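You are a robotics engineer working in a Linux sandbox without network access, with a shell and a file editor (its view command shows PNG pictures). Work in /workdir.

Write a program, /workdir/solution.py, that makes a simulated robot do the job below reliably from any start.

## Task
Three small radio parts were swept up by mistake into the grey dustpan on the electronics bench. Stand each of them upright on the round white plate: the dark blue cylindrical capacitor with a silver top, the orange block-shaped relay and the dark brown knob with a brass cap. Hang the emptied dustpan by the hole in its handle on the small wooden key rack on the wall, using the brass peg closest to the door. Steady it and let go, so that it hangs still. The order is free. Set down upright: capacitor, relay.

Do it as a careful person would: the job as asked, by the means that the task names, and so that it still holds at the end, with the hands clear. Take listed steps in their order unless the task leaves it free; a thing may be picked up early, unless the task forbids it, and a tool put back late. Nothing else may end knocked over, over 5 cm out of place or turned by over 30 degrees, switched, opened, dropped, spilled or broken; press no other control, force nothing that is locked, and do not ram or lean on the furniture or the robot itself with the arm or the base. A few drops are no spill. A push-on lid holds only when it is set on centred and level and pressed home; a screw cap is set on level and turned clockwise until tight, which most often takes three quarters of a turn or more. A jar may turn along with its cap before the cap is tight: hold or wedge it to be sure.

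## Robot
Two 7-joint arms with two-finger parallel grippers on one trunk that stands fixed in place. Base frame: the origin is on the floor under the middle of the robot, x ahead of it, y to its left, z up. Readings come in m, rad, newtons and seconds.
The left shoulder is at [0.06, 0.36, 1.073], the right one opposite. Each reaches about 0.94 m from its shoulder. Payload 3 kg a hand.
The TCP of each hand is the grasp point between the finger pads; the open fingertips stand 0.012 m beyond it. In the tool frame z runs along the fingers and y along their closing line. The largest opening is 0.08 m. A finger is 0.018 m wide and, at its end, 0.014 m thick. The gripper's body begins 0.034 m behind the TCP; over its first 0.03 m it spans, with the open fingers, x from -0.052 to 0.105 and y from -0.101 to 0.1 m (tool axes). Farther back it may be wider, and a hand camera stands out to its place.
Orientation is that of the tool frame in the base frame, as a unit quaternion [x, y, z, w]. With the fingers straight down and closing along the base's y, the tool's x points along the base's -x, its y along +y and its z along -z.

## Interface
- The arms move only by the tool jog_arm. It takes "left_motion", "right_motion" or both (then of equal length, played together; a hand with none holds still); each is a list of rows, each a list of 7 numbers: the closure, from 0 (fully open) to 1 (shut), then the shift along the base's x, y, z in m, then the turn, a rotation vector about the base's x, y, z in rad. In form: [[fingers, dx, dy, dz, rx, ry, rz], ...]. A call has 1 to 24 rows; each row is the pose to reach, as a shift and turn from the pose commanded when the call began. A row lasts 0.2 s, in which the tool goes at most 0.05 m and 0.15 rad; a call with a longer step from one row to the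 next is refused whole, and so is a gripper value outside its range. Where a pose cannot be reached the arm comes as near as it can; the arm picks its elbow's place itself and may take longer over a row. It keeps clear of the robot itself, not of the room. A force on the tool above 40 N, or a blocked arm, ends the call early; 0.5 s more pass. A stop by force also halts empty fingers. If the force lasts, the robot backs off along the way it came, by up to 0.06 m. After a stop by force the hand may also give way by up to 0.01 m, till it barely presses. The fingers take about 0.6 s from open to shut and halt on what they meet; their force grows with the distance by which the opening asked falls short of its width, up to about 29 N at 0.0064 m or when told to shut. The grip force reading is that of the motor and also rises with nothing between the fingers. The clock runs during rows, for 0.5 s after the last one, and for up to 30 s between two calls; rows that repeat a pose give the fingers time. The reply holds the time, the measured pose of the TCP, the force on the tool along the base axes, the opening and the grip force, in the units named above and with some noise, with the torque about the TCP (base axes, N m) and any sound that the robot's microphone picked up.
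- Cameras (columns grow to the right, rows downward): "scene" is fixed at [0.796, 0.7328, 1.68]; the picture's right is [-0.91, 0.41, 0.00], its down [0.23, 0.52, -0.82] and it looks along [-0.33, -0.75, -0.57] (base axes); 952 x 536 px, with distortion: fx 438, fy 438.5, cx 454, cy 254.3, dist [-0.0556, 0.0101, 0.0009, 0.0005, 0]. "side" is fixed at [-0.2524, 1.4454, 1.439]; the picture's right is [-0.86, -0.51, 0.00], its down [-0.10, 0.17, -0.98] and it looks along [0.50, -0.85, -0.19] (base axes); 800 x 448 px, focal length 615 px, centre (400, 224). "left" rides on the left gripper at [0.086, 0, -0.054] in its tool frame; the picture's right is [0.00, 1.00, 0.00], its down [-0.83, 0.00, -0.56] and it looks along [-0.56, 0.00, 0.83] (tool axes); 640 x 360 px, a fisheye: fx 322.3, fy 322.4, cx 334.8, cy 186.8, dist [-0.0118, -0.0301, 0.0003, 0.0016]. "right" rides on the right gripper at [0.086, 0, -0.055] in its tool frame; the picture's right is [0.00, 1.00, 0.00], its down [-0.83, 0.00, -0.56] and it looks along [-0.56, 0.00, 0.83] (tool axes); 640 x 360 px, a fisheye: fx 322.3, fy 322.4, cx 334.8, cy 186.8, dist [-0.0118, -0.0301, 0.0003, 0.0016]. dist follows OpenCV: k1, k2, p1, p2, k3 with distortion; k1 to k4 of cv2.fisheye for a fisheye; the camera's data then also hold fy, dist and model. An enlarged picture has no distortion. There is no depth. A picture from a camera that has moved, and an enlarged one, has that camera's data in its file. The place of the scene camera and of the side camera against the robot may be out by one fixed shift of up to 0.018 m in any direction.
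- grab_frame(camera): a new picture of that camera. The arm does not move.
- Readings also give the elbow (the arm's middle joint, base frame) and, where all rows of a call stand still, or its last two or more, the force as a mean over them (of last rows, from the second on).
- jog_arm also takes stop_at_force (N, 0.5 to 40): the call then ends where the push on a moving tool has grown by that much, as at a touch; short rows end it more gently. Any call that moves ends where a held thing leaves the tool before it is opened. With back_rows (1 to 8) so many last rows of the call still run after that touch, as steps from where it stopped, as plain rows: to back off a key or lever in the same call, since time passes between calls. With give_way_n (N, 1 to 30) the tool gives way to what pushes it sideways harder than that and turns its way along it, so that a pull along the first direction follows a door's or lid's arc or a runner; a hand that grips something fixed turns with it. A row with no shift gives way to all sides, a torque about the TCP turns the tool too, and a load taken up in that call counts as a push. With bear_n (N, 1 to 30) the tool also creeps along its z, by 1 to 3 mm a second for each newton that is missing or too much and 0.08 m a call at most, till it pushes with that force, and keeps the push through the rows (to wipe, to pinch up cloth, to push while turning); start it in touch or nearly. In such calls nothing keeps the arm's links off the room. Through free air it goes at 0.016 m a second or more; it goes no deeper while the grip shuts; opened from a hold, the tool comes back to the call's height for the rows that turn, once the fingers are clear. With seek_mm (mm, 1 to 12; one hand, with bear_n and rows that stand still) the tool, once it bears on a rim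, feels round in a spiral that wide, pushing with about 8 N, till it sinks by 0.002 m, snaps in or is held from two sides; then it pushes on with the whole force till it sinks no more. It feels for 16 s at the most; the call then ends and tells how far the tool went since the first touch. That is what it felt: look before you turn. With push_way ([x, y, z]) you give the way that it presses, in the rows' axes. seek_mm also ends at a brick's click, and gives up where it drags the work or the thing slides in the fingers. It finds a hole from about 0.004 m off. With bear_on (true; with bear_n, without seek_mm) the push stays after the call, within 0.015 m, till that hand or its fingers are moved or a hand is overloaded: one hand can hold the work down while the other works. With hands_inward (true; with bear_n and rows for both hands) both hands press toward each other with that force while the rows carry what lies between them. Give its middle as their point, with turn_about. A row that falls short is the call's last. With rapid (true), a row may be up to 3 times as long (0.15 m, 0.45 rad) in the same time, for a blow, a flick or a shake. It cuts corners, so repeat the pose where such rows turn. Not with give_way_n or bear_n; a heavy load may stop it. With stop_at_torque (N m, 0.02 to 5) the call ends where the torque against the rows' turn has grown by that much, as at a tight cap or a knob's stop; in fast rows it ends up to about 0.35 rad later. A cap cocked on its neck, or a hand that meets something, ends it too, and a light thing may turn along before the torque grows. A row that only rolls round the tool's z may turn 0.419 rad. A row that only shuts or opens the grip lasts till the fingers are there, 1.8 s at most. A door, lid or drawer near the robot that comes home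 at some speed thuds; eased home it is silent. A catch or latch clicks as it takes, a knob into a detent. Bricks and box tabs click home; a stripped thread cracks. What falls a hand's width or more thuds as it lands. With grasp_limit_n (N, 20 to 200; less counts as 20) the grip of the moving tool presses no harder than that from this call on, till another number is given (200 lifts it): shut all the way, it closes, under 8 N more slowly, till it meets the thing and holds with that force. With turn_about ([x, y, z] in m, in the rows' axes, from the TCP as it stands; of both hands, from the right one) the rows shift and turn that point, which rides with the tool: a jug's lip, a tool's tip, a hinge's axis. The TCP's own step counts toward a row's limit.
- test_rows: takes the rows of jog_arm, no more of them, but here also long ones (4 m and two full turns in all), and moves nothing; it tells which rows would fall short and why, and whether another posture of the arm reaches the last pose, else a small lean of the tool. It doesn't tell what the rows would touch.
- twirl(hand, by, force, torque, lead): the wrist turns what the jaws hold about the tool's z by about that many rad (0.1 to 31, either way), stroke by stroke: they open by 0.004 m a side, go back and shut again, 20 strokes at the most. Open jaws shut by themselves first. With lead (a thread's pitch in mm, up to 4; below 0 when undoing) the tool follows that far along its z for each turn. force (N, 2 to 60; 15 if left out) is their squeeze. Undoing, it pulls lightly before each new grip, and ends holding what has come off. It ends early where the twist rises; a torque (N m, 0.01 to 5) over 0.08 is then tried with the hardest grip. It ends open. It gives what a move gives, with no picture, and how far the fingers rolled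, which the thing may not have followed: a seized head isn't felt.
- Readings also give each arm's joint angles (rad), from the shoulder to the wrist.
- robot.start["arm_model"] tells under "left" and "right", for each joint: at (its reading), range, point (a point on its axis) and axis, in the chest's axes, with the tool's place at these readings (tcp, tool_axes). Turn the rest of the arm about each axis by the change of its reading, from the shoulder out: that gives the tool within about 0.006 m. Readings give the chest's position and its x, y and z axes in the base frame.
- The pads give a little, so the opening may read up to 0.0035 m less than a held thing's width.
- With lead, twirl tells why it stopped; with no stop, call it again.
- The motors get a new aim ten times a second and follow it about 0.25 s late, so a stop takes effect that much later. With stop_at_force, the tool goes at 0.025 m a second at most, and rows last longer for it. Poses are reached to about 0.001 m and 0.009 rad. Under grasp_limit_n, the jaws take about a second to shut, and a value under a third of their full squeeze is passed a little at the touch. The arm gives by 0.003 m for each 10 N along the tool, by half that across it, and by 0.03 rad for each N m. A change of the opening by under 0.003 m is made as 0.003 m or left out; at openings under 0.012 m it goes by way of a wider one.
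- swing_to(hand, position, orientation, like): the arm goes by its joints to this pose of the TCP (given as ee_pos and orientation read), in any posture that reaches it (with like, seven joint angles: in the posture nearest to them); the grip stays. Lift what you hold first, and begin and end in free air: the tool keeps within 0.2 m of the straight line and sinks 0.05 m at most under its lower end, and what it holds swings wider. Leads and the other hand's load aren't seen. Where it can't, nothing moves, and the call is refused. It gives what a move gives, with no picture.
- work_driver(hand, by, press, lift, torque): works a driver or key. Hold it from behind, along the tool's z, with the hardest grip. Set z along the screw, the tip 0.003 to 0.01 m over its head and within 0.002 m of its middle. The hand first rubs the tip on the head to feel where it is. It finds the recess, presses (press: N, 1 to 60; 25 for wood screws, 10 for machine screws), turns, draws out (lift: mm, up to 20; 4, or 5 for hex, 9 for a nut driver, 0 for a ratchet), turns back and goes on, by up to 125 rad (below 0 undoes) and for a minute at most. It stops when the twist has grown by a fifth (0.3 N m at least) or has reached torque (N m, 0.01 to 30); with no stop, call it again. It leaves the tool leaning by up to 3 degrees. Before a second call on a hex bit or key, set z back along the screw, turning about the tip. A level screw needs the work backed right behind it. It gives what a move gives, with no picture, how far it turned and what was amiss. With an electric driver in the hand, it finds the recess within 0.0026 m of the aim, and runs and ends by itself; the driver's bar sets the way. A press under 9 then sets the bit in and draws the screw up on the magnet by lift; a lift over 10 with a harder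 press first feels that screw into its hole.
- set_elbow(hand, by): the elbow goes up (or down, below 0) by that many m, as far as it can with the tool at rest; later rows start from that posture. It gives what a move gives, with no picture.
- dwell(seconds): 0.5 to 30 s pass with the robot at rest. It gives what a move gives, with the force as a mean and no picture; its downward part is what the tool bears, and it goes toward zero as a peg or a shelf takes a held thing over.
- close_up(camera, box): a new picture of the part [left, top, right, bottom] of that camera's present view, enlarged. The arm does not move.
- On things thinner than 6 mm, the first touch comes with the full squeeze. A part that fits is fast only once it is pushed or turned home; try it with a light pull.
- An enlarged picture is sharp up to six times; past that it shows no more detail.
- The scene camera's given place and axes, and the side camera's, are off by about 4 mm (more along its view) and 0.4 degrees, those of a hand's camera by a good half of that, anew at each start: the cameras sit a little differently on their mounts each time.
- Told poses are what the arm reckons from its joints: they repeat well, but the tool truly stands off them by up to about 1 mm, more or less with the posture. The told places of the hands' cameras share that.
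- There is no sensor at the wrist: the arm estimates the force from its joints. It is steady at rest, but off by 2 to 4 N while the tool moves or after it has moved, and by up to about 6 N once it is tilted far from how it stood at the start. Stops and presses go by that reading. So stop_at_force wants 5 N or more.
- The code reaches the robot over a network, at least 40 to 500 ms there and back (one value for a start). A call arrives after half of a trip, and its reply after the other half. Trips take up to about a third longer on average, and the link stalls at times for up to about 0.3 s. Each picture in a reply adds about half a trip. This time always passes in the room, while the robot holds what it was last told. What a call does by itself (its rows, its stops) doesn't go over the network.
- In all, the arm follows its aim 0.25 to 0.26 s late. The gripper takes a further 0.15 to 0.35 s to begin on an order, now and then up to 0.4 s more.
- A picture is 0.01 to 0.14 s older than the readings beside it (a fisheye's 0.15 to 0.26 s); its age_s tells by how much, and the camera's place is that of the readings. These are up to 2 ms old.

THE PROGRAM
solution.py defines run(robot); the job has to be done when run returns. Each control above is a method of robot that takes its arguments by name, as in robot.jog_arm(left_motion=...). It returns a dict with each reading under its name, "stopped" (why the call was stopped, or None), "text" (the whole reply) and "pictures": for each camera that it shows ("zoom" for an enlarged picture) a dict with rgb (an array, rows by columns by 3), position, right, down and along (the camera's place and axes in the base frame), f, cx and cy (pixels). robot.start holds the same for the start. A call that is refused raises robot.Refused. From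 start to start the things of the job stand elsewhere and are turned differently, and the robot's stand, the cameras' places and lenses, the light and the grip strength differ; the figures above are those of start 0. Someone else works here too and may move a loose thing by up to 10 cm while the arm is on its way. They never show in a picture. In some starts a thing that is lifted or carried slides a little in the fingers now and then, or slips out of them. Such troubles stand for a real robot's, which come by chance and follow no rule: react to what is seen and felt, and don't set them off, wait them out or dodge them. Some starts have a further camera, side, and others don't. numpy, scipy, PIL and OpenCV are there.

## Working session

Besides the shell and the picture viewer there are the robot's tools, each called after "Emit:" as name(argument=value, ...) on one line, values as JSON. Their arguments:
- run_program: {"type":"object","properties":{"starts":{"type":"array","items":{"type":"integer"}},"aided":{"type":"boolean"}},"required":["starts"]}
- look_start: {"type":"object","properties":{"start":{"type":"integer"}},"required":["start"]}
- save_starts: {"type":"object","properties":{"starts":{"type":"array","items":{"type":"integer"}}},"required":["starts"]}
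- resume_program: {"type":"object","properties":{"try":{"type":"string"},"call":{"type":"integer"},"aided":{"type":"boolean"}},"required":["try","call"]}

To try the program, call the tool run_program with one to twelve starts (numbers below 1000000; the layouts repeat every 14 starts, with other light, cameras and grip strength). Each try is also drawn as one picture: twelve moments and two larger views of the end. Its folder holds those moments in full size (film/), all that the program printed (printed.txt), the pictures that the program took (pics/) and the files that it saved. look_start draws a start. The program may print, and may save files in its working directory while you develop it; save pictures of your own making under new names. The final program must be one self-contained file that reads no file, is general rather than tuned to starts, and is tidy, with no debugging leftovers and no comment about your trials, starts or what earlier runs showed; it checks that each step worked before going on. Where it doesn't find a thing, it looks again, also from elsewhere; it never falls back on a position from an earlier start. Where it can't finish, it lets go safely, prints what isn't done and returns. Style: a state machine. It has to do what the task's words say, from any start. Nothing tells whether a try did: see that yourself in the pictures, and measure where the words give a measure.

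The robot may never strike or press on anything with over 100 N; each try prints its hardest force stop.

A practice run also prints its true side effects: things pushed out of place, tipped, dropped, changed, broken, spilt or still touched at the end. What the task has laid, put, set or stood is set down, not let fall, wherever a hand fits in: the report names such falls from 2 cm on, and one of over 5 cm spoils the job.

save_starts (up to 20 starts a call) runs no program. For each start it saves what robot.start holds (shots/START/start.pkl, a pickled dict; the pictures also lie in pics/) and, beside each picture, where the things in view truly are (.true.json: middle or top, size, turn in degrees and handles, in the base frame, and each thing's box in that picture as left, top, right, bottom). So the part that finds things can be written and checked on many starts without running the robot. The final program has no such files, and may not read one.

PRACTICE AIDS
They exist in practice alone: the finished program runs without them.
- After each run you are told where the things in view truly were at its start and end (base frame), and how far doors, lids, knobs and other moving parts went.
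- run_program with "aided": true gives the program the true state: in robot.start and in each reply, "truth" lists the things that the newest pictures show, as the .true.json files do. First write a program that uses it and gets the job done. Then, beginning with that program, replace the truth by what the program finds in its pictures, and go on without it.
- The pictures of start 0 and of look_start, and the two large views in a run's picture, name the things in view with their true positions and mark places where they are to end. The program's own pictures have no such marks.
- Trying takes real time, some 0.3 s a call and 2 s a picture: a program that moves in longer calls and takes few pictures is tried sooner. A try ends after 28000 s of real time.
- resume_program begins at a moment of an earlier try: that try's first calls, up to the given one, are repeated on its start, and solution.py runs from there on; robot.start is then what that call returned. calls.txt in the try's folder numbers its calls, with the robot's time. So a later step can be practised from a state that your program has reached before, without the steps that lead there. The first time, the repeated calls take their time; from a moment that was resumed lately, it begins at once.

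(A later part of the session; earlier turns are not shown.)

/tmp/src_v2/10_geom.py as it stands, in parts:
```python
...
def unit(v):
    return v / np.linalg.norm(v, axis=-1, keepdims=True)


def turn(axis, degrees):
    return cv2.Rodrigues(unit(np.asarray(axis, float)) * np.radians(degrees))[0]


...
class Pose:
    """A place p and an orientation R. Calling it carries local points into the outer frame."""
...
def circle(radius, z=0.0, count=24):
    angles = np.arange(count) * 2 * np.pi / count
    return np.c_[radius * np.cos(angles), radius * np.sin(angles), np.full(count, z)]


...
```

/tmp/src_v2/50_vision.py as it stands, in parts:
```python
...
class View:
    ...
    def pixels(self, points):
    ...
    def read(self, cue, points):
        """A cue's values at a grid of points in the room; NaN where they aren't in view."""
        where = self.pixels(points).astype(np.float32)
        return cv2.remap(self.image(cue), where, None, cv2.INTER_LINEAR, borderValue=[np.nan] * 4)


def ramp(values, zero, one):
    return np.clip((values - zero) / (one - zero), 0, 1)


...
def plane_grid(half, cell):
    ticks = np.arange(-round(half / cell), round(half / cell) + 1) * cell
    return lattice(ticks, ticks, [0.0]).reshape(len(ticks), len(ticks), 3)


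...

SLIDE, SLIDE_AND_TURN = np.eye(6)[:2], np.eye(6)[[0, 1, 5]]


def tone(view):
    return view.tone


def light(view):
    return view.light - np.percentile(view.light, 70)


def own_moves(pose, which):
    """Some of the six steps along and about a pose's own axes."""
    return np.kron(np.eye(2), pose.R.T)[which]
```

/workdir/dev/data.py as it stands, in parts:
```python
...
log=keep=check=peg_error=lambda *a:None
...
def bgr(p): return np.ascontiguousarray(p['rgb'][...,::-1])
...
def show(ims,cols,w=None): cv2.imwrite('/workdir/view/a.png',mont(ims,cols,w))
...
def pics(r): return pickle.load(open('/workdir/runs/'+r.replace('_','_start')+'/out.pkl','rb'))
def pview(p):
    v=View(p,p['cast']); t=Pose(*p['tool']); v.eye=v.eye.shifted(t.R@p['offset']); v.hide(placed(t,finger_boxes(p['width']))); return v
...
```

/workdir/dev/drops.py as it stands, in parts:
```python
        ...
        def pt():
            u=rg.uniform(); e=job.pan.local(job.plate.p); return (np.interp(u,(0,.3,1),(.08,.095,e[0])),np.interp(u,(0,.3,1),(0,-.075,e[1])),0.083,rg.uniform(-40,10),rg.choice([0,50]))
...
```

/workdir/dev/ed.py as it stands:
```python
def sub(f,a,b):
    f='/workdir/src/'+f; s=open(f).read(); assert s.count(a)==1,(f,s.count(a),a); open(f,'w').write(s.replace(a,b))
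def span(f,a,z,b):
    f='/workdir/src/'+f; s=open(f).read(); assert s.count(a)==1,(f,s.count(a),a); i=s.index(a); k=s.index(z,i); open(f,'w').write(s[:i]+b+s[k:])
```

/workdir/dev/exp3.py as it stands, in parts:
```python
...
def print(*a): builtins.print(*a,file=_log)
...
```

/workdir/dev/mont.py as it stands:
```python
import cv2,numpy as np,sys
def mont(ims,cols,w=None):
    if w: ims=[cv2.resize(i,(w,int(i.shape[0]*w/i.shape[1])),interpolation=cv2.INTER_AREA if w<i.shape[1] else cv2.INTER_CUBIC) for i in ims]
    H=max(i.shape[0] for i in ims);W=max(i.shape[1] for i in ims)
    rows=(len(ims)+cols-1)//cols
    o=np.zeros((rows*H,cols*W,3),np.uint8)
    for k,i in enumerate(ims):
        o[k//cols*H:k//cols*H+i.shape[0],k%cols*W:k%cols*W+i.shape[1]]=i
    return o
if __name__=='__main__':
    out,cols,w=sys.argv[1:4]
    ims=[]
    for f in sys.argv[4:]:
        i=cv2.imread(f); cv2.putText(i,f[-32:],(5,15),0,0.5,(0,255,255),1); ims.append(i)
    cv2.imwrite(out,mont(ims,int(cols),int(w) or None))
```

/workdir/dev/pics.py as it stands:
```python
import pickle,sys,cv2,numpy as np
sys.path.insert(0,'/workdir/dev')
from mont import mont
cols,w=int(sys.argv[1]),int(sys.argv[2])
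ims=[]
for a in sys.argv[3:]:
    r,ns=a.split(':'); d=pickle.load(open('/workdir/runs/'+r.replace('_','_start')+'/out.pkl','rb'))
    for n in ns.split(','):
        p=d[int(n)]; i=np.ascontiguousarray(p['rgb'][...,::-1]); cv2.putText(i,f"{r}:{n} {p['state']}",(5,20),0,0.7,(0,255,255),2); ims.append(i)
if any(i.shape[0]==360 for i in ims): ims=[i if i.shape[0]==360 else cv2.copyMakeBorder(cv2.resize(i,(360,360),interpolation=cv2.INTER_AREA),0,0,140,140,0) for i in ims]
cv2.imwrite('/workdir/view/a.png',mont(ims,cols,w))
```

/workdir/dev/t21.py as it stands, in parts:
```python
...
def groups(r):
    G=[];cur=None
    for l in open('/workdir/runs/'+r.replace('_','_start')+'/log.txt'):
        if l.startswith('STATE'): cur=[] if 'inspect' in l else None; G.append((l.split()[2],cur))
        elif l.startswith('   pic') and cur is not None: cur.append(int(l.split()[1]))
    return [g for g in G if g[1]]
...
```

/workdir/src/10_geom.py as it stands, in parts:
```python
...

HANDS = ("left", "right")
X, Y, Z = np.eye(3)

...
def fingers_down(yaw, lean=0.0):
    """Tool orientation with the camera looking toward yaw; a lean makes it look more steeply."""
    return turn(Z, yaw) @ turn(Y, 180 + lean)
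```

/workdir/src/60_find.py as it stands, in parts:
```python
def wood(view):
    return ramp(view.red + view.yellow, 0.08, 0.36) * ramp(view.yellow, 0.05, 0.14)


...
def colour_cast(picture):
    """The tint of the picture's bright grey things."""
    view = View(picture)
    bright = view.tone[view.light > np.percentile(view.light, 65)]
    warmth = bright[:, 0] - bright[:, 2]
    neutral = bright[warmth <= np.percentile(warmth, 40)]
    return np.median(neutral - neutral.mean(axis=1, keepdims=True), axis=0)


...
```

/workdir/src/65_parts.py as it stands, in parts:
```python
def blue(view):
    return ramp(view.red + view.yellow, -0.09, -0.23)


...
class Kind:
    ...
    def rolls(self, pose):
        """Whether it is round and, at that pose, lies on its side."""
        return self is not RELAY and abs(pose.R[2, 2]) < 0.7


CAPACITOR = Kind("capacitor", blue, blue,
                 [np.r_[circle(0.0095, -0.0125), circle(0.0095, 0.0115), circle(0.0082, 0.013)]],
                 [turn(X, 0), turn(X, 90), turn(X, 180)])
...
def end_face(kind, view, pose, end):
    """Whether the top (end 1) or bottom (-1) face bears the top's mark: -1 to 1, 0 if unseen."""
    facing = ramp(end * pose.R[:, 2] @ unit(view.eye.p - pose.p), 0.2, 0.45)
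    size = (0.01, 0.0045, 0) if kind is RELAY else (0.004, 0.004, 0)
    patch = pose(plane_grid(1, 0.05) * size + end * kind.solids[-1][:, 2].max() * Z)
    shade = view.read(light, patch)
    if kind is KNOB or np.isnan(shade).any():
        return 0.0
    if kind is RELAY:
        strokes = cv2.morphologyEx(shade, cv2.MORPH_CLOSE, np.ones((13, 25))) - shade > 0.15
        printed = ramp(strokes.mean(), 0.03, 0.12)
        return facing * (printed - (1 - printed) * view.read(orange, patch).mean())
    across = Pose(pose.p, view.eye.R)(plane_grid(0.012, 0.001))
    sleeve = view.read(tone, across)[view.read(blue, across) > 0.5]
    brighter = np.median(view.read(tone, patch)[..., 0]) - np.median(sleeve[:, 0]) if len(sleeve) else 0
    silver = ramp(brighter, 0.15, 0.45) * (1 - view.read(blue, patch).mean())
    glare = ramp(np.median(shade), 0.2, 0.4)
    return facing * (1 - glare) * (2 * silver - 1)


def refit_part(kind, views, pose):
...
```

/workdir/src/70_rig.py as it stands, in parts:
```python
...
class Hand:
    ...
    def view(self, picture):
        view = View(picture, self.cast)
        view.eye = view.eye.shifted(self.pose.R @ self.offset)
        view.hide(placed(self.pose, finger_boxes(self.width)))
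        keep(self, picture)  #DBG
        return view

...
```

```bash
cd /workdir && sed -n 450,460p runs/016_start4/calls.txt | cut -c1-400; ls runs/016_start4/film; cat dev/data.py; python dev/pics.py 2 640 016_4:97,98,99,102
```

```text
450 1116.6 s jog_arm
451 1116.8 s grab_frame
452 1122.1 s jog_arm
453 1126.5 s jog_arm
454 1131.1 s jog_arm
455 1131.2 s grab_frame
456 1134.5 s jog_arm
457 1136.2 s dwell
458 1140.4 s jog_arm
459 1140.6 s grab_frame
460 1143.6 s jog_arm
00_0s.png
01_43s.png
02_89s.png
03_158s.png
04_231s.png
05_326s.png
06_456s.png
07_634s.png
08_827s.png
09_1034s.png
10_1222s.png
11_1367s.png
import pickle,glob,json,sys,time,os
sys.path.insert(0,'/workdir/dev')
from mont import mont
log=keep=check=peg_error=lambda *a:None
for f in sorted(glob.glob('/workdir/src/*.py')): exec(compile(open(f).read(),f,'exec'))
np.set_printoptions(precision=3,suppress=True,linewidth=200)
def true_bench(T):
    yaw=T['right key peg']['yaw']+180; B=turn(Z,round(yaw/45)*45)
    return Pose(np.array(T['right key peg']['top'])*[1,1,0]+B@[0.11,0.674,0],B)
def true_pan(T):
    B=turn(Z,T['dustpan']['yaw']); return Pose(np.array(T['dustpan']['centre']),B).shifted(-0.043*B[:,0]).at_height(BENCH_Z)
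def shot(s):
    d=pickle.load(open(f'/workdir/shots/{s}/start.pkl','rb')); th={}
    for f in glob.glob(f'/workdir/shots/{s}/pics/*.true.json'):
        for t in json.load(open(f))['things']: th[t['name']]=t
    return d,th
def run_data(r): return pickle.load(open(f'/workdir/runs/{r}/out.pkl','rb'))
def err(a,b): 
    e=b.inverse()*a; return np.round([e.p[0]*1e3,e.p[1]*1e3,heading(e.R[:,0])],1)
def bgr(p): return np.ascontiguousarray(p['rgb'][...,::-1])
def dots(im,v,P,col=(0,255,0),r=1):
    for q in v.pixels(P): cv2.circle(im,(int(q[0]*8),int(q[1]*8)),int(r*8),col,-1,cv2.LINE_AA,3)
def draw(im,v,outline,pose,col=(0,255,0),r=1): dots(im,v,pose(outline(pose.local(v.eye.p))[0]),col,r)
def label(im,t): cv2.putText(im,t,(5,22),0,0.7,(0,255,255),2); return im
def show(ims,cols,w=None): cv2.imwrite('/workdir/view/a.png',mont(ims,cols,w))
R6=['005_start0']+[f'006_start{s}' for s in (1,2,3,4,5,6,7,8,9,10,12,13)]
R9=[f'009_start{s}' for s in (1,2,11,12,15,19)]
def tool_of(d,h): return Pose(d[h+'_ee_pos'],Rotation.from_quat(d[h+'_orientation']).as_matrix())
_c=pickle.load(open('/tmp/calib.pkl','rb')) if os.path.exists('/tmp/calib.pkl') else {}
def calib(s,h):
    if (s,h) not in _c:
        d,T=shot(s); p=d['pictures'][h]; _c[s,h]=(colour_cast(p),mount_offset(View(p),tool_of(d,h))[0]); pickle.dump(_c,open('/tmp/calib.pkl','wb'))
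    return _c[s,h]
def cview(r,p,h=None):
    s=int(r.split('start')[1]); h=h or ('right' if s%14==4 else 'left'); w,e=calib(s,h)
    v=View(p,w); v.eye.p+=p['tool'][1]@e; return v
def pics(r): return pickle.load(open('/workdir/runs/'+r.replace('_','_start')+'/out.pkl','rb'))
def pview(p):
    v=View(p,p['cast']); t=Pose(*p['tool']); v.eye=v.eye.shifted(t.R@p['offset']); v.hide(placed(t,finger_boxes(p['width']))); return v
class Mock:
    """kinematic stand-in for planning tests"""
    class Refused(Exception): pass
    def __init__(s,d): s.start=d; s.r=dict(d); s.arms={h:Arm(d['arm_model'][h],Pose(d['chest position'],np.array(d['chest axes']).T)) for h in HANDS}; s.n=0
    def put(s,h,q):
        t=s.arms[h].forward(q)[0]; s.r.update({h+'_joint angles':q,h+'_ee_pos':t.p,h+'_orientation':Rotation.from_matrix(t.R).as_quat()})
    def jog_arm(s,**k):
        s.n+=1
        for h in HANDS:
            if h+'_motion' in k:
                q=np.array(s.r[h+'_joint angles']); t0=s.arms[h].forward(q)[0]
                for row in k[h+'_motion']:
                    q2=s.arms[h].solve(t0.stepped(np.array(row[1:])),q); q=q if q2 is None else q2
                s.put(h,q); s.r[h+'_gripper_width']=0.08*(1-row[0]); s.r['time_s']+=0.2*len(k[h+'_motion'])+0.5
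        s.r['stopped']=None; return dict(s.r)
    def swing_to(s,hand,position,orientation,like): s.put(hand,np.array(like)); return dict(s.r)
def mock_job(s):
    d,T=shot(s); Hand.calibrate=lambda *a:None; m=Mock(d); j=Job(m); j.find_bench()
    j.pan=true_pan(T); j.plate=Pose(T['side plate']['centre']).at_height(PLATE_RIM_Z)
    j.rig.obstacles.update(pan=placed(j.pan,PAN_BOXES),plate=placed(j.plate,PLATE_BOXES))
    for n,k in (('relay',RELAY),('spare knob',KNOB),('capacitor',CAPACITOR)): j.note(k,Pose(T[n]['centre'],turn(Z,T[n]['yaw'])))
    return j,T
```

View /workdir/view/a.png

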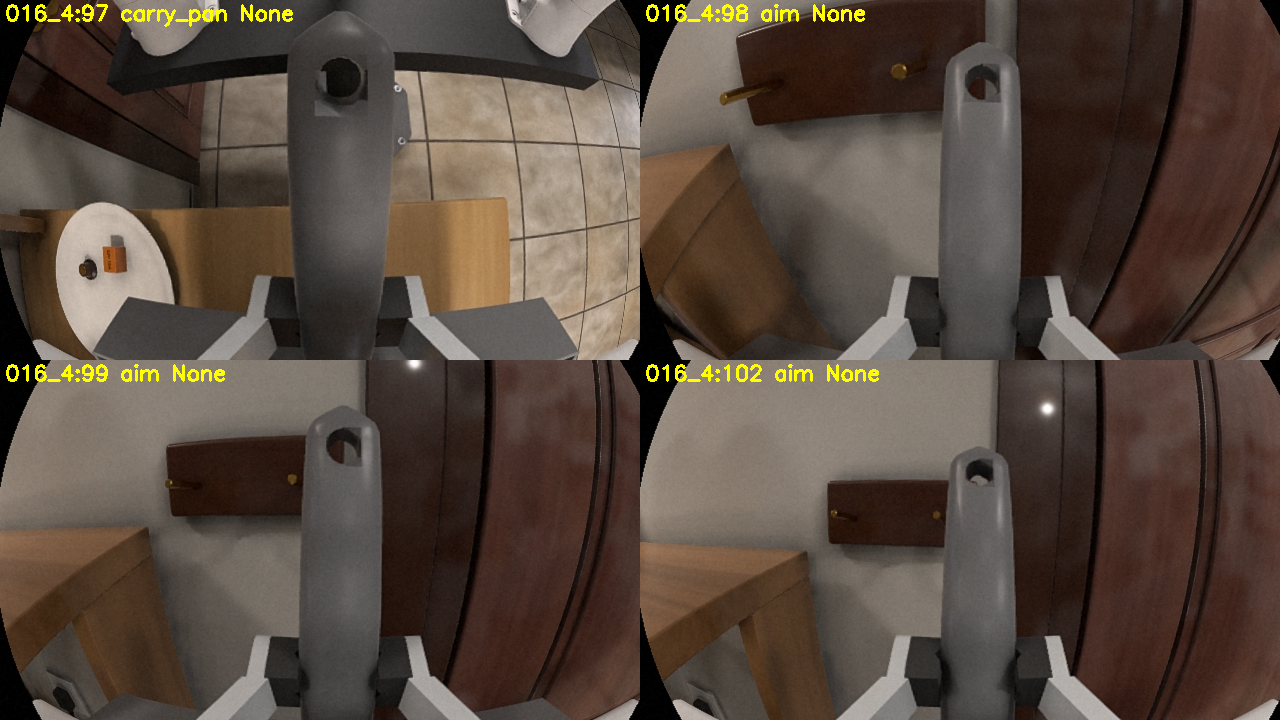

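View /workdir/runs/016_start4/film/10_1222s.png

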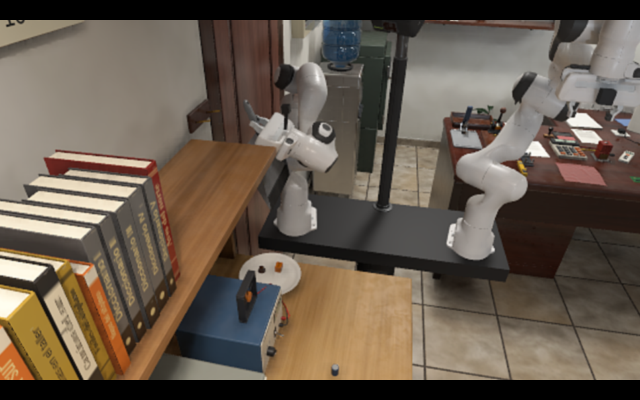

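```bash
cd /workdir && ls runs/012_start4/film; grep -A40 "STATE carry_pan" runs/012_start4/log.txt | head -50; ls -d runs/*start4 runs/*start18
```

```text
00_0s.png
01_26s.png
02_47s.png
03_66s.png
04_84s.png
05_118s.png
06_153s.png
07_196s.png
08_243s.png
09_289s.png
10_343s.png
11_389s.png
STATE carry_pan None 333.6 93 call 118
   pic 36
   held [-0.209  0.3   -0.124] [-46.021  -0.105  45.58 ] 0.74
   way right 0 2 4 1 0.015 [ 0.054 -0.556  0.954  2.273 -0.798  2.287 -1.136]
      moved dustpan [0.411, -0.125, 1.097] 32.0 54
      moved dustpan [0.263, -0.203, 1.187] 91.0 77
   way right 0 1 4 2 0.012 [ 0.197 -1.176  0.206  2.892 -1.336  1.813 -1.417]
      moved dustpan [0.265, -0.484, 1.187] 91.0 77
STATE aim None 348.3 93 call 122
   pic 37
   held [ 0.061  0.168 -0.25 ] [-46.234  -0.185  45.132] 0.74
      moved dustpan [0.259, -0.499, 1.183] 91.0 77
   pic 38
   peg [ 0.  -1.5  0.5] 0.91
      moved dustpan [0.291, -0.506, 1.183] 91.0 77
   pic 39
   peg [-0.3 -1.5  0.5] 0.89
STATE thread None 352.4 94 call 127
   pic 40
   held [ 0.105 -0.327  0.087] [-46.053   0.225  45.233] 0.71
      moved dustpan [0.29, -0.51, 1.18] 91.0 77
      moved dustpan [0.289, -0.553, 1.172] 91.0 77
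   pic 41
   held [-0.006  0.164  0.114] [-46.402  -0.004  45.335] 0.7
   hole [  0.76    0.052 -24.992] [-1.3  0.  -3.1]
   STOP call 132 stopped in row 8 (right hand): the force on the tool changed by as muc
   hole [  0.719  -2.029 -25.264] [-0.4 -0.8 -0.5]
STATE let_go None 362.2 95 call 132
      moved dustpan [0.291, -0.556, 1.17] 87.0 78
   pic 42
   hung [  0.23   -1.148 -25.016] [  0.09   -2.115  -0.579 -19.141  -9.213 -28.107] 0.91
   pic 43
   hung [  0.192  -1.105 -24.828] [ 0.093  0.092  0.101 -0.692 -0.204  1.081] 0.91
STATE survey None 374.0 95 call 140
   way left 0 2 4 1 0.025 [ 0.716 -0.835 -0.47   1.671 -0.429  2.202  0.123]
   way right 0 6 10 3 0.012 [-0.285  0.034  0.653  1.739  0.103  1.702  0.362]
   pic 44
   plate, pan 1.0 0.14
   way right 0 6 10 1 0.012 [-0.169 -0.038  0.582  1.888  0.292  1.237  1.714]
   pic 45
   plate, pan 1.0 0.17
runs/006_start4
runs/010_start4
runs/011_start4
runs/012_start4
runs/016_start4ls: cannot access 'runs/*start18': No such file or directory
```

```bash
cd /workdir && for r in runs/01[1-6]_start*; do echo -n "$r: "; grep -E "^   (peg|hole) " $r/log.txt | sed -E 's/\] \[.*\]$/]/; s/ +/ /g' | tr '\n' '|' | cut -c1-230; echo; done
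```

```text
runs/011_start4: 
runs/011_start7: 
runs/011_start8: 
runs/011_start9: 
runs/012_start0:  peg [-1.5 -2.5 1.3] 0.9| peg [-1.4 -2.5 1.3] 0.88| peg [-1.7 -2.4 1.2] 0.89| hole [ -0.645 -0.023 -25.179]| hole [ -0.715 -1.7 -25.463]|

runs/012_start3:  peg [-0.5 -1.6 -0.3] 0.88| peg [-0.4 -1.5 -0.6] 0.93| peg [-0.4 -1.6 -0.5] 0.91| hole [ 0.107 -0.104 -24.305]| hole [ 0.178 -1.528 -24.824]|

runs/012_start4:  peg [ 0. -1.6 0.7] 0.86| peg [ 0. -1.5 0.5] 0.91| peg [-0.3 -1.5 0.5] 0.89| hole [ 0.76 0.052 -24.992]| hole [ 0.719 -2.029 -25.264]|

runs/013_start20:  peg [-0.3 -1.8 0.4] 0.88| peg [-0.4 -1.8 0.1] 0.9| peg [-0.5 -1.8 0.2] 0.94| hole [ 0.219 0.259 -24.882]| hole [ 0.29 -2.009 -25.187]|

runs/013_start21:  peg [ 0.4 -1.8 0.2] 0.9| peg [ 0.5 -1.7 -0.4] 0.88| peg [ 0.2 -1.8 -0.2] 0.93| hole [ -0.233 -0.152 -24.354]| hole [ 0.374 -1.375 -24.81 ]|

runs/013_start22:  peg [-0.4 -1.6 0.7] 0.86| peg [-0.2 -1.6 0.4] 0.86| peg [-0.7 -1.7 0.8] 0.74| peg [-0.3 -1.6 0.7] 0.91| peg [-0.6 -1.6 0.4] 0.75| hole [ -1.499 0.974 -32.073]| hole [ -0.898 -1.093 -32.845]|

runs/013_start23:  peg [ 1. -2.2 0.3] 0.9| peg [ 1.1 -2.2 0.1] 0.88| peg [ 0.8 -2.2 0.1] 0.93| hole [ -0.673 -0.14 -24.588]| hole [ -0.745 -1.524 -24.81 ]|

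runs/013_start24: 
runs/013_start25:  peg [-0.6 -2. 0.4] 0.87| peg [-0.6 -1.9 -0.1] 0.93| peg [-0.6 -1.9 -0.1] 0.91| hole [ -0.329 -0.339 -25.476]| hole [ -0.305 -1.738 -25.522]|

runs/013_start26:  peg [-1. -2.2 0.6] 0.8| peg [-1.1 -2.3 0.9] 0.92| peg [-0.9 -2.2 0.2] 0.85| hole [ -0.624 -0.324 -24.593]| hole [ -0.678 -1.551 -24.551]|

runs/013_start27: 
runs/013_start28:  peg [-1.8 -2.6 0.2] 0.93| peg [-1.7 -2.6 0.5] 0.92| peg [-1.6 -2.6 0.3] 0.91| hole [ -0.094 -0.683 -25.273]| hole [ -0.3 -2.241 -25.745]|

runs/013_start29:  peg [-0.4 -3. 0.7] 0.84| peg [-0.3 -3. 0.4] 0.9| peg [-0.6 -3. 0.5] 0.86| peg [-0.1 -2.9 0.2] 0.93| peg [-0.3 -3. 0.6] 0.92| peg [-0.3 -2.9 0.1] 0.94| peg [-0.6 -3. 0.5] 0.88| hole [ 0.319 -0.384 -25.318]| hole [ 0.331 -0.937 -25

runs/013_start30:  peg [-0.3 -1.2 0.1] 0.88| peg [-0.8 -1.2 -0.1] 0.94| peg [-0.6 -1.2 -0.1] 0.96| hole [ 0.914 1.099 -25.025]| hole [ 0.987 -1.343 -25.943]|

runs/013_start31:  peg [ 0.6 -1.6 0.6] 0.89| peg [ 0.1 -1.7 0.9] 0.93| peg [ 0.3 -1.7 0.8] 0.95| hole [ -0.937 0.178 -25.303]| hole [ -0.668 -1.997 -25.603]|

runs/014_start0: 
runs/014_start26: 
runs/014_start27: 
runs/014_start3: 
runs/015_start0: 
runs/016_start0:  peg [-1.3 -2.4 1.7] 0.87| peg [-1.6 -2.3 1.2] 0.91| peg [-1.9 -2.3 1.2] 0.87| hole [ 0.029 -0.672 -25.044]| hole [ -0.182 -1.386 -25.45 ]|

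runs/016_start21:  peg [ 0.2 -1.5 0.2] 0.85| peg [-0.4 -1.4 -0.3] 0.92| peg [-0. -1.6 0.8] 0.89| hole [ -0.11 0.236 -23.863]| hole [ -0.407 -2.542 -24.744]|

runs/016_start24: 
runs/016_start4:  peg [ 0.1 -2.5 0. ] 0.88|
grep: runs/015_start0/log.txt: No such file or directory
```

```bash
cd /workdir/dev && cat > t23.py <<'E'
from t21 import *
rows=[];ims=[]
for r in sorted(glob.glob('/workdir/runs/01[1-6]_start*')):
    r=r.split('/')[-1].replace('start','')
    if not os.path.exists('/workdir/runs/'+r.replace('_','_start')+'/log.txt'): continue
    P=pics(r); seen=set()
    for name,ns in groups(r):
        if name!='capacitor': continue
        for n in ns:
            t=P[n]['truth']['capacitor']; c=np.array(t['centre']); v=pview(P[n]); key=(tuple((c*100).round()),tuple((v.eye.p*30).round()))
            if key in seen or np.abs(v.pixels(c)/v.light.shape[0]-0.5).max()>0.4: continue
            seen.add(key)
            if t['tilt']<8 or t['tilt']>172:
                pose,s=refit_part(CAPACITOR,[v],Pose(c)); end=1
            else:
                pose,s=max((refit_part(CAPACITOR,[v],Pose(c,turn(Z,y)@turn(X,90))) for y in range(0,360,30)),key=lambda e:e[1]); end=np.sign(pose.R[:,2]@(v.eye.p-pose.p))
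            f=end*pose.R[:,2]@unit(v.eye.p-pose.p)
            if s<0.5 or f<0.3: continue
            patch=pose(plane_grid(1,0.05)*(0.004,0.004,0)+end*0.013*Z)
            across=Pose(pose.p,v.eye.R)(plane_grid(0.012,0.001)); sl=v.read(tone,across)[v.read(blue,across)>0.5]; pt=np.median(v.read(tone,patch).reshape(-1,3),0); sl=np.median(sl,0)
            rows.append((pt[0]-pt[2],f"{r}:{n} t{t['tilt']} f{f:.2f} rb {pt[0]-pt[2]:.2f} sleeve {sl[0]-sl[2]:.2f} br {pt[0]-sl[0]:.2f} light {np.median(v.read(light,patch)):.2f} abs {np.exp(pt.mean()):.0f}"))
            q=np.int32(v.pixels(pose.p)); h=int(v.focal[0]*0.02/np.linalg.norm(v.eye.p-pose.p)); im=cv2.resize(bgr(P[n])[max(0,q[1]-h):q[1]+h,max(0,q[0]-h):q[0]+h],(110,110))
            cv2.putText(im,f"{pt[0]-pt[2]:.2f} {sl[0]-sl[2]:.2f}",(2,10),0,0.4,(0,255,255),1); cv2.putText(im,f"t{t['tilt']} {pt[0]-sl[0]:.1f} {np.median(v.read(light,patch)):.1f}",(2,106),0,0.4,(0,0,255),1); ims.append((pt[0]-pt[2],im))
rows.sort(); print(len(rows)); print(*[r[1] for r in rows[:34]],sep='\n')
ims.sort(key=lambda e:e[0]); show([i for _,i in ims[:72]],12,110)
E
OMP_NUM_THREADS=1 python t23.py
```

```text
118
016_21:103 t90 f0.56 rb -0.70 sleeve -0.53 br -0.75 light -1.54 abs 23
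013_27:81 t90 f0.56 rb -0.64 sleeve -0.65 br 0.18 light -0.96 abs 40
016_21:100 t180 f0.83 rb -0.62 sleeve -0.52 br 0.07 light -0.91 abs 45
016_24:45 t90 f0.56 rb -0.56 sleeve -0.59 br -0.33 light -1.17 abs 46
016_4:60 t90 f0.56 rb -0.53 sleeve -0.64 br -0.41 light -1.36 abs 34
016_24:73 t90 f0.56 rb -0.50 sleeve -0.58 br -0.28 light -1.34 abs 38
016_21:83 t90 f0.55 rb -0.49 sleeve -0.54 br -0.39 light -1.43 abs 30
014_26:96 t90 f0.57 rb -0.46 sleeve -0.56 br 0.29 light -1.08 abs 33
014_26:126 t90 f0.56 rb -0.45 sleeve -0.49 br 0.40 light -1.07 abs 33
014_26:102 t90 f0.57 rb -0.45 sleeve -0.50 br 0.39 light -1.10 abs 35
014_26:108 t90 f0.57 rb -0.44 sleeve -0.50 br 0.40 light -1.11 abs 34
014_3:192 t90 f0.36 rb -0.44 sleeve -0.60 br -0.16 light -1.12 abs 34
014_3:190 t90 f0.55 rb -0.38 sleeve -0.67 br -0.26 light -1.42 abs 26
016_21:109 t90 f0.53 rb -0.38 sleeve -0.52 br -0.08 light -1.23 abs 32
016_4:58 t90 f0.80 rb -0.29 sleeve -0.34 br -0.03 light -1.32 abs 46
013_27:75 t0 f0.59 rb -0.22 sleeve -0.59 br 1.45 light 0.12 abs 129
016_0:79 t90 f0.48 rb -0.17 sleeve -0.53 br -1.06 light -2.19 abs 12
016_24:42 t90 f0.72 rb -0.16 sleeve -0.62 br -0.01 light -0.78 abs 52
016_0:112 t90 f0.66 rb -0.15 sleeve -0.65 br -0.17 light -1.02 abs 31
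013_27:74 t0 f0.86 rb -0.09 sleeve -0.55 br 0.66 light -0.22 abs 81
013_20:25 t0 f0.82 rb -0.07 sleeve -0.40 br 1.17 light -0.16 abs 132
013_26:22 t0 f0.83 rb -0.07 sleeve -0.40 br 1.03 light -0.13 abs 133
013_29:18 t0 f0.83 rb -0.05 sleeve -0.39 br 1.00 light -0.24 abs 145
013_28:20 t0 f0.83 rb -0.05 sleeve -0.41 br 1.07 light -0.19 abs 113
013_31:18 t0 f0.58 rb -0.04 sleeve -0.44 br 0.81 light -0.60 abs 66
013_21:17 t0 f0.82 rb -0.04 sleeve -0.36 br 1.11 light -0.23 abs 119
013_22:33 t0 f0.83 rb -0.04 sleeve -0.37 br 1.13 light -0.20 abs 119
016_0:82 t90 f0.73 rb -0.03 sleeve -0.72 br 1.13 light -0.06 abs 80
013_30:21 t0 f0.59 rb -0.03 sleeve -0.38 br 0.81 light -0.56 abs 80
016_4:68 t90 f0.55 rb -0.03 sleeve -0.54 br 0.46 light -0.69 abs 62
016_24:68 t90 f0.44 rb -0.03 sleeve -0.58 br 0.73 light -0.48 abs 94
016_24:84 t90 f0.55 rb -0.03 sleeve -0.56 br 0.56 light -0.75 abs 74
016_24:61 t90 f0.53 rb -0.03 sleeve -0.60 br 0.38 light -0.63 abs 63
016_24:80 t90 f0.79 rb -0.02 sleeve -0.61 br 0.61 light -0.41 abs 99
```

View /workdir/view/a.png

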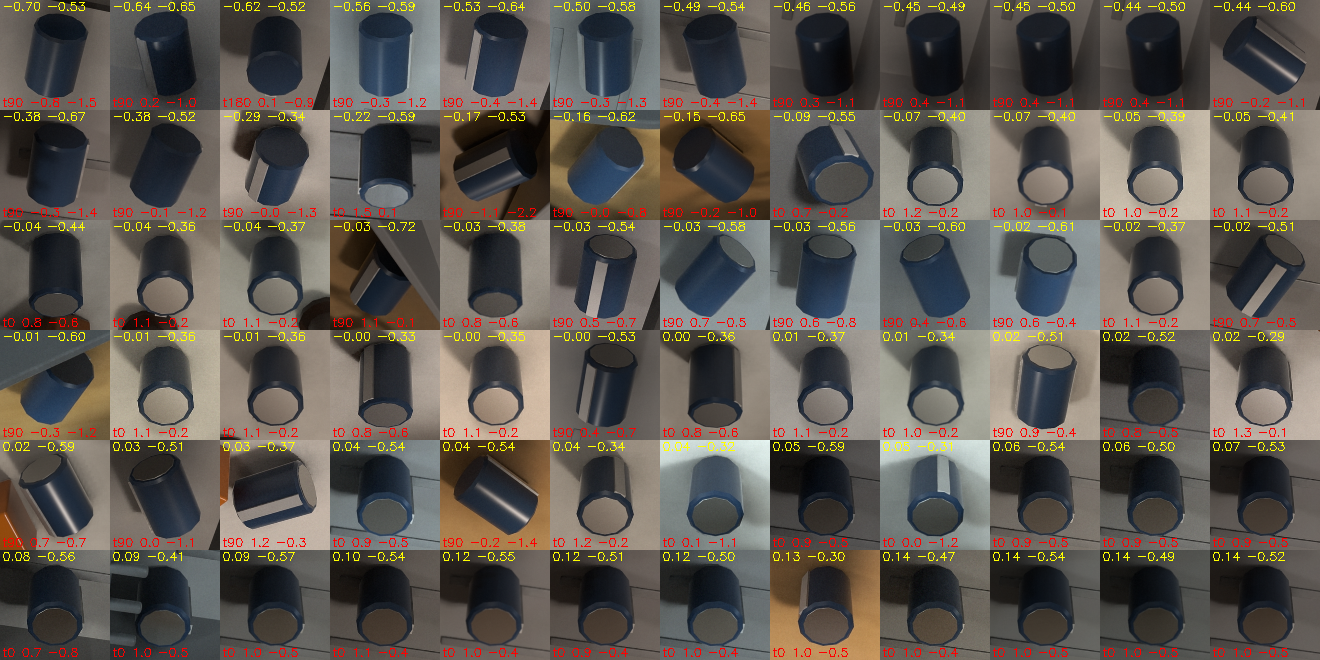

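```bash
cd /workdir/dev && cp -r ../src /tmp/src_v3 && cat > /tmp/e.py <<'E'
from ed import *
span('65_parts.py',"    across = Pose(pose.p, view.eye.R)","    glare =","""    ground = np.median(np.nan_to_num(view.read(warmth, pose.p + circle(0.02)[None]))) * kind.rolls(pose)
    silver = ramp(np.median(view.read(warmth, patch)) - ground / 2, -0.32, -0.12)
""")
sub('65_parts.py',"ramp(view.red + view.yellow, -0.09","ramp(warmth(view), -0.09")
sub('50_vision.py',"ramp(view.red + view.yellow, 0.08","ramp(warmth(view), 0.08")
sub('50_vision.py','''def own_moves(pose, which):
    """Some of the six steps along and about a pose's own axes."""
    return np.kron(np.eye(2), pose.R.T)[which]
''','''def warmth(view):
    return view.red + view.yellow
''')
sub('50_vision.py','''SLIDE, SLIDE_AND_TURN = np.eye(6)[:2], np.eye(6)[[0, 1, 5]]

''','''def own_moves(pose, which):
    """Some of the six steps along and about a pose's own axes."""
    return np.kron(np.eye(2), pose.R.T)[which]


SLIDE, SLIDE_AND_TURN = np.eye(6)[:2], np.eye(6)[[0, 1, 5]]


# ---------------------------------------------------------------- cues: what a view shows of one property
''')
sub('60_find.py','''    bright = view.tone[view.light > np.percentile(view.light, 65)]
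    warmth = bright[:, 0] - bright[:, 2]
    neutral = bright[warmth <= np.percentile(warmth, 40)]
''','''    bright = view.light > np.percentile(view.light, 65)
    neutral = view.tone[bright & (warmth(view) <= np.percentile(warmth(view)[bright], 40))]
''')
E
PYTHONPATH=. python /tmp/e.py; OMP_NUM_THREADS=1 timeout 570 python t21.py 016_24 016_21 016_0 016_4 | cut -c1-220
```

```text
Traceback (most recent call last):
  File "/tmp/e.py", line 6, in <module>
    sub('50_vision.py',"ramp(view.red + view.yellow, 0.08","ramp(warmth(view), 0.08")
    ~~~^^^^^^^^^^^^^^^^^^^^^^^^^^^^^^^^^^^^^^^^^^^^^^^^^^^^^^^^^^^^^^^^^^^^^^^^^^^^^^
  File "/workdir/dev/ed.py", line 2, in sub
    f='/workdir/src/'+f; s=open(f).read(); assert s.count(a)==1,(f,s.count(a),a); open(f,'w').write(s.replace(a,b))
                                                  ^^^^^^^^^^^^^
AssertionError: ('/workdir/src/50_vision.py', 0, 'ramp(view.red + view.yellow, 0.08')
multiprocessing.pool.RemoteTraceback: 
"""
Traceback (most recent call last):
  File "/workdir/dev/t21.py", line 23, in case
    vs.append(v); spot=spot_part(k,vs,Pose(place),0.06)
                       ~~~~~~~~~^^^^^^^^^^^^^^^^^^^^^^^
  File "/workdir/src/65_parts.py", line 54, in spot_part
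    seen = np.array([view.read(kind.colour, grid) for view in views])
                     ~~~~~~~~~^^^^^^^^^^^^^^^^^^^
  File "/workdir/src/50_vision.py", line 49, in read
    return cv2.remap(self.image(cue), where, None, cv2.INTER_LINEAR, borderValue=[np.nan] * 4)
                     ~~~~~~~~~~^^^^^
  File "/workdir/src/50_vision.py", line 32, in image
    self.images[cue] = cue(self).astype(np.float32)
                       ~~~^^^^^^
  File "/workdir/src/65_parts.py", line 4, in blue
    return ramp(warmth(view), -0.09, -0.23)
                ^^^^^^
NameError: name 'warmth' is not defined. Did you mean: 'warm'?
"""

The above exception was the direct cause of the following exception:

Traceback (most recent call last):
  File "/workdir/dev/t21.py", line 31, in <module>
    for o in Pool(2).imap(case,sys.argv[1:]): print(o)
             ~~~~~~~~~~~~^^^^^^^^^^^^^^^^^^^
NameError: name 'warmth' is not defined
```

```bash
cd /workdir && cat src/*.py > /tmp/all.py && rm src/*.py && cp /tmp/all.py src/main.py && cd dev && cat > ed.py <<'E'
F='/workdir/src/main.py'
def sub(a,b):
    s=open(F).read(); assert s.count(a)==1,(s.count(a),a); open(F,'w').write(s.replace(a,b))
def span(a,z,b):
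    s=open(F).read(); assert s.count(a)==1,(s.count(a),a); i=s.index(a); k=s.index(z,i); open(F,'w').write(s[:i]+b+s[k:])
E
sed -i 's/^log=keep=check/HANDS=("left","right")\nlog=keep=check/' data.py
cat > /tmp/e.py <<'E'
from ed import *
sub("ramp(view.red + view.yellow, 0.08","ramp(warmth(view), 0.08")
sub('''def own_moves(pose, which):
    """Some of the six steps along and about a pose's own axes."""
    return np.kron(np.eye(2), pose.R.T)[which]
''','''def warmth(view):
    return view.red + view.yellow
''')
sub('''SLIDE, SLIDE_AND_TURN = np.eye(6)[:2], np.eye(6)[[0, 1, 5]]

''','''def own_moves(pose, which):
    """Some of the six steps along and about a pose's own axes."""
    return np.kron(np.eye(2), pose.R.T)[which]


SLIDE, SLIDE_AND_TURN = np.eye(6)[:2], np.eye(6)[[0, 1, 5]]


# ---------------------------------------------------------------- cues
''')
sub('''    bright = view.tone[view.light > np.percentile(view.light, 65)]
    warmth = bright[:, 0] - bright[:, 2]
    neutral = bright[warmth <= np.percentile(warmth, 40)]
''','''    bright = view.light > np.percentile(view.light, 65)
    neutral = view.tone[bright & (warmth(view) <= np.percentile(warmth(view)[bright], 40))]
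''')
sub('HANDS = ("left", "right")\n','')
sub('''180 + lean)




def block''','''180 + lean)


def block''')
sub(''')]]
# ------''',''')]]


# ------''')
E
PYTHONPATH=. python /tmp/e.py; OMP_NUM_THREADS=1 timeout 570 python t21.py 016_24 016_21 016_0 016_4 | cut -c1-220
```

```text
016_24 capacitor t90 y4 [  86. -146.   10.]: #51 e7 t90@93 0.60/0.05
016_24 24 cases
016_21 relay t4 y135 [159.  -0.  16.]: #7 e3 t0@0 0.75/0.20
016_21 relay t90 y162 [ -33. -210.   16.]: #28 e2 t90@73 0.96/0.03 | #29 e2 t87@72 0.76/0.18 | #30 e2 t86@72 0.64/0.15 | #31 e1 t85@71 0.62/0.20
016_21 relay t90 y166 [144. -32.  14.]: #33 e2 t90@-105 0.89/0.00 | #34 e1 t98@74 0.64/0.19
016_21 capacitor t90 y105 [274.  72.   9.]: #111 e1 t90@15 0.84/0.11
016_21 33 cases
016_0 capacitor t90 y-88 [ 119. -138.   10.]: #95 e67 t90@-49 0.49/0.02
016_0 28 cases
016_4 22 cases
```

```bash
cd /workdir && for r in 013_start22 013_start29 013_start30; do echo $r; grep -A70 "STATE carry_pan" runs/$r/log.txt | grep -E "STATE|held|hole|TROUBLE|STOP|hung" | head -32 | cut -c1-150; done; for r in runs/013_start*; do echo -n "$r: "; grep "   held" $r/log.txt | awk -F'[][]' '{split($2,a," "); split($4,b," "); printf "%.0f/%.0f ", a[2], b[1]}'; echo; done
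```

```text
013_start22
STATE carry_pan None 281.9 15 call 131
   held [ 0.189 10.689  0.012] [-46.771   0.471  46.411] 0.74
STATE aim None 295.7 15 call 135
   held [-0.069  0.424 -0.019] [-46.535   0.045  46.157] 0.7
STATE thread None 299.5 16 call 140
   held [-0.317  3.138 -0.379] [-46.851  -0.838  41.997] 0.49
TROUBLE the dustpan isn't to be seen in the fingers
STATE back_off None 299.5 16 call 141
STATE aim None 306.3 16 call 143
   held [-0.083 -0.105  0.072] [-46.455   0.577  45.876] 0.63
STATE thread None 311.4 16 call 148
   held [-0.363  2.791 -0.424] [-47.344  -0.737  43.053] 0.51
   held [ 0.374 -2.808  0.348] [-46.848   0.235  46.545] 0.64
   hole [ -1.499   0.974 -32.073] [-0.1 -0.1 -1.8]
   STOP call 153 stopped in row 8 (right hand): the force on the tool changed by as muc
   hole [ -0.898  -1.093 -32.845] [0.3 1.  1.5]
STATE let_go None 321.7 17 call 153
   hung [ -1.263  -0.639 -31.65 ] [  2.013  -0.83   -2.901  26.737  23.59  -28.877] 0.84
   hung [ -1.272  -0.628 -31.751] [-0.019  0.014 -0.033  0.668  0.763 -0.18 ] 0.84
STATE survey None 333.9 17 call 161
013_start29
STATE carry_pan None 194.4 10 call 85
   held [ 0.075  7.843 -0.017] [-46.652  -0.003  46.722] 0.72
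STATE aim None 208.5 11 call 89
   held [-0.102  0.682  0.131] [-46.657  -0.056  45.463] 0.7
STATE thread None 212.9 11 call 94
   held [-0.137  3.097 -0.213] [-47.035  -0.657  41.486] 0.5
TROUBLE the dustpan isn't to be seen in the fingers
STATE back_off None 212.9 11 call 95
STATE aim None 220.0 11 call 97
   held [ 0.04  -0.034  0.01 ] [-46.589  -0.09   45.759] 0.68
STATE thread None 225.6 12 call 102
   held [-0.15   3.446 -0.287] [-47.313  -0.533  41.269] 0.48
TROUBLE the dustpan isn't to be seen in the fingers
STATE back_off None 225.6 12 call 103
STATE aim None 232.6 12 call 105
   held [-0.187 -0.031 -0.014] [-46.528  -0.015  45.461] 0.69
STATE thread None 238.4 13 call 110
   held [ 0.147 -0.03  -0.009] [-46.376  -0.078  45.779] 0.68
   held [-0.108  0.018  0.097] [-46.564  -0.077  46.157] 0.65
   hole [  0.319  -0.384 -25.318] [ 0.5  0.9 -5.5]
   STOP call 115 stopped in row 6 (right hand): the force on the tool changed by as muc
   hole [  0.331  -0.937 -25.629] [ 1.6  2.  -3.1]
STATE let_go None 248.3 13 call 115
   hung [ -0.045  -0.735 -23.417] [  1.073  -1.275   0.411 -17.778 -21.377 -17.114] 0.92
   hung [ -0.062  -0.743 -23.75 ] [ 0.094 -0.107 -0.123  0.891  1.235  0.11 ] 0.92
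STATE survey None 260.9 13 call 123
013_start30
STATE carry_pan None 223.6 12 call 99
   held [-0.125  1.061  0.018] [-46.687   0.058  46.036] 0.71
STATE aim None 238.2 12 call 103
   held [0.062 0.456 0.014] [-46.974  -0.048  45.251] 0.74
STATE thread None 242.6 13 call 108
   held [-0.082 -0.325  0.057] [-47.009   0.422  45.427] 0.73
   held [ 0.035  0.094 -0.057] [-46.415  -0.085  45.772] 0.68
   hole [  0.914   1.099 -25.025] [ 0.2  0.1 -0.2]
   STOP call 113 stopped in row 10 (right hand): the force on the tool changed by as mu
   hole [  0.987  -1.343 -25.943] [ 0.9 -0.9  2.7]
STATE let_go None 253.6 13 call 113
   hung [ -0.306  -1.451 -23.829] [  1.517  -1.349  -0.346 -17.01  -23.464 -25.455] 0.89
   hung [ -0.35   -1.441 -24.066] [ 0.061  0.039 -0.094  1.233  1.319  1.102] 0.9
STATE survey None 266.5 13 call 121
runs/013_start20: -0/-48 1/-47 -0/-48 0/-47 
runs/013_start21: 0/-47 0/-47 -0/-47 0/-47 
runs/013_start22: 11/-47 0/-47 3/-47 -0/-46 3/-47 -3/-47 
runs/013_start23: -0/-47 1/-46 -0/-46 0/-47 
runs/013_start24: 
runs/013_start25: 0/-46 0/-46 -0/-46 0/-46 
runs/013_start26: -0/-48 2/-48 -0/-48 0/-48 
runs/013_start27: 
runs/013_start28: 0/-47 0/-47 -0/-46 0/-47 
runs/013_start29: 8/-47 1/-47 3/-47 -0/-47 3/-47 -0/-47 -0/-46 0/-47 
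runs/013_start30: 1/-47 0/-47 -0/-47 0/-46 
runs/013_start31: 1/-45 0/-46 -0/-45 0/-45 
```

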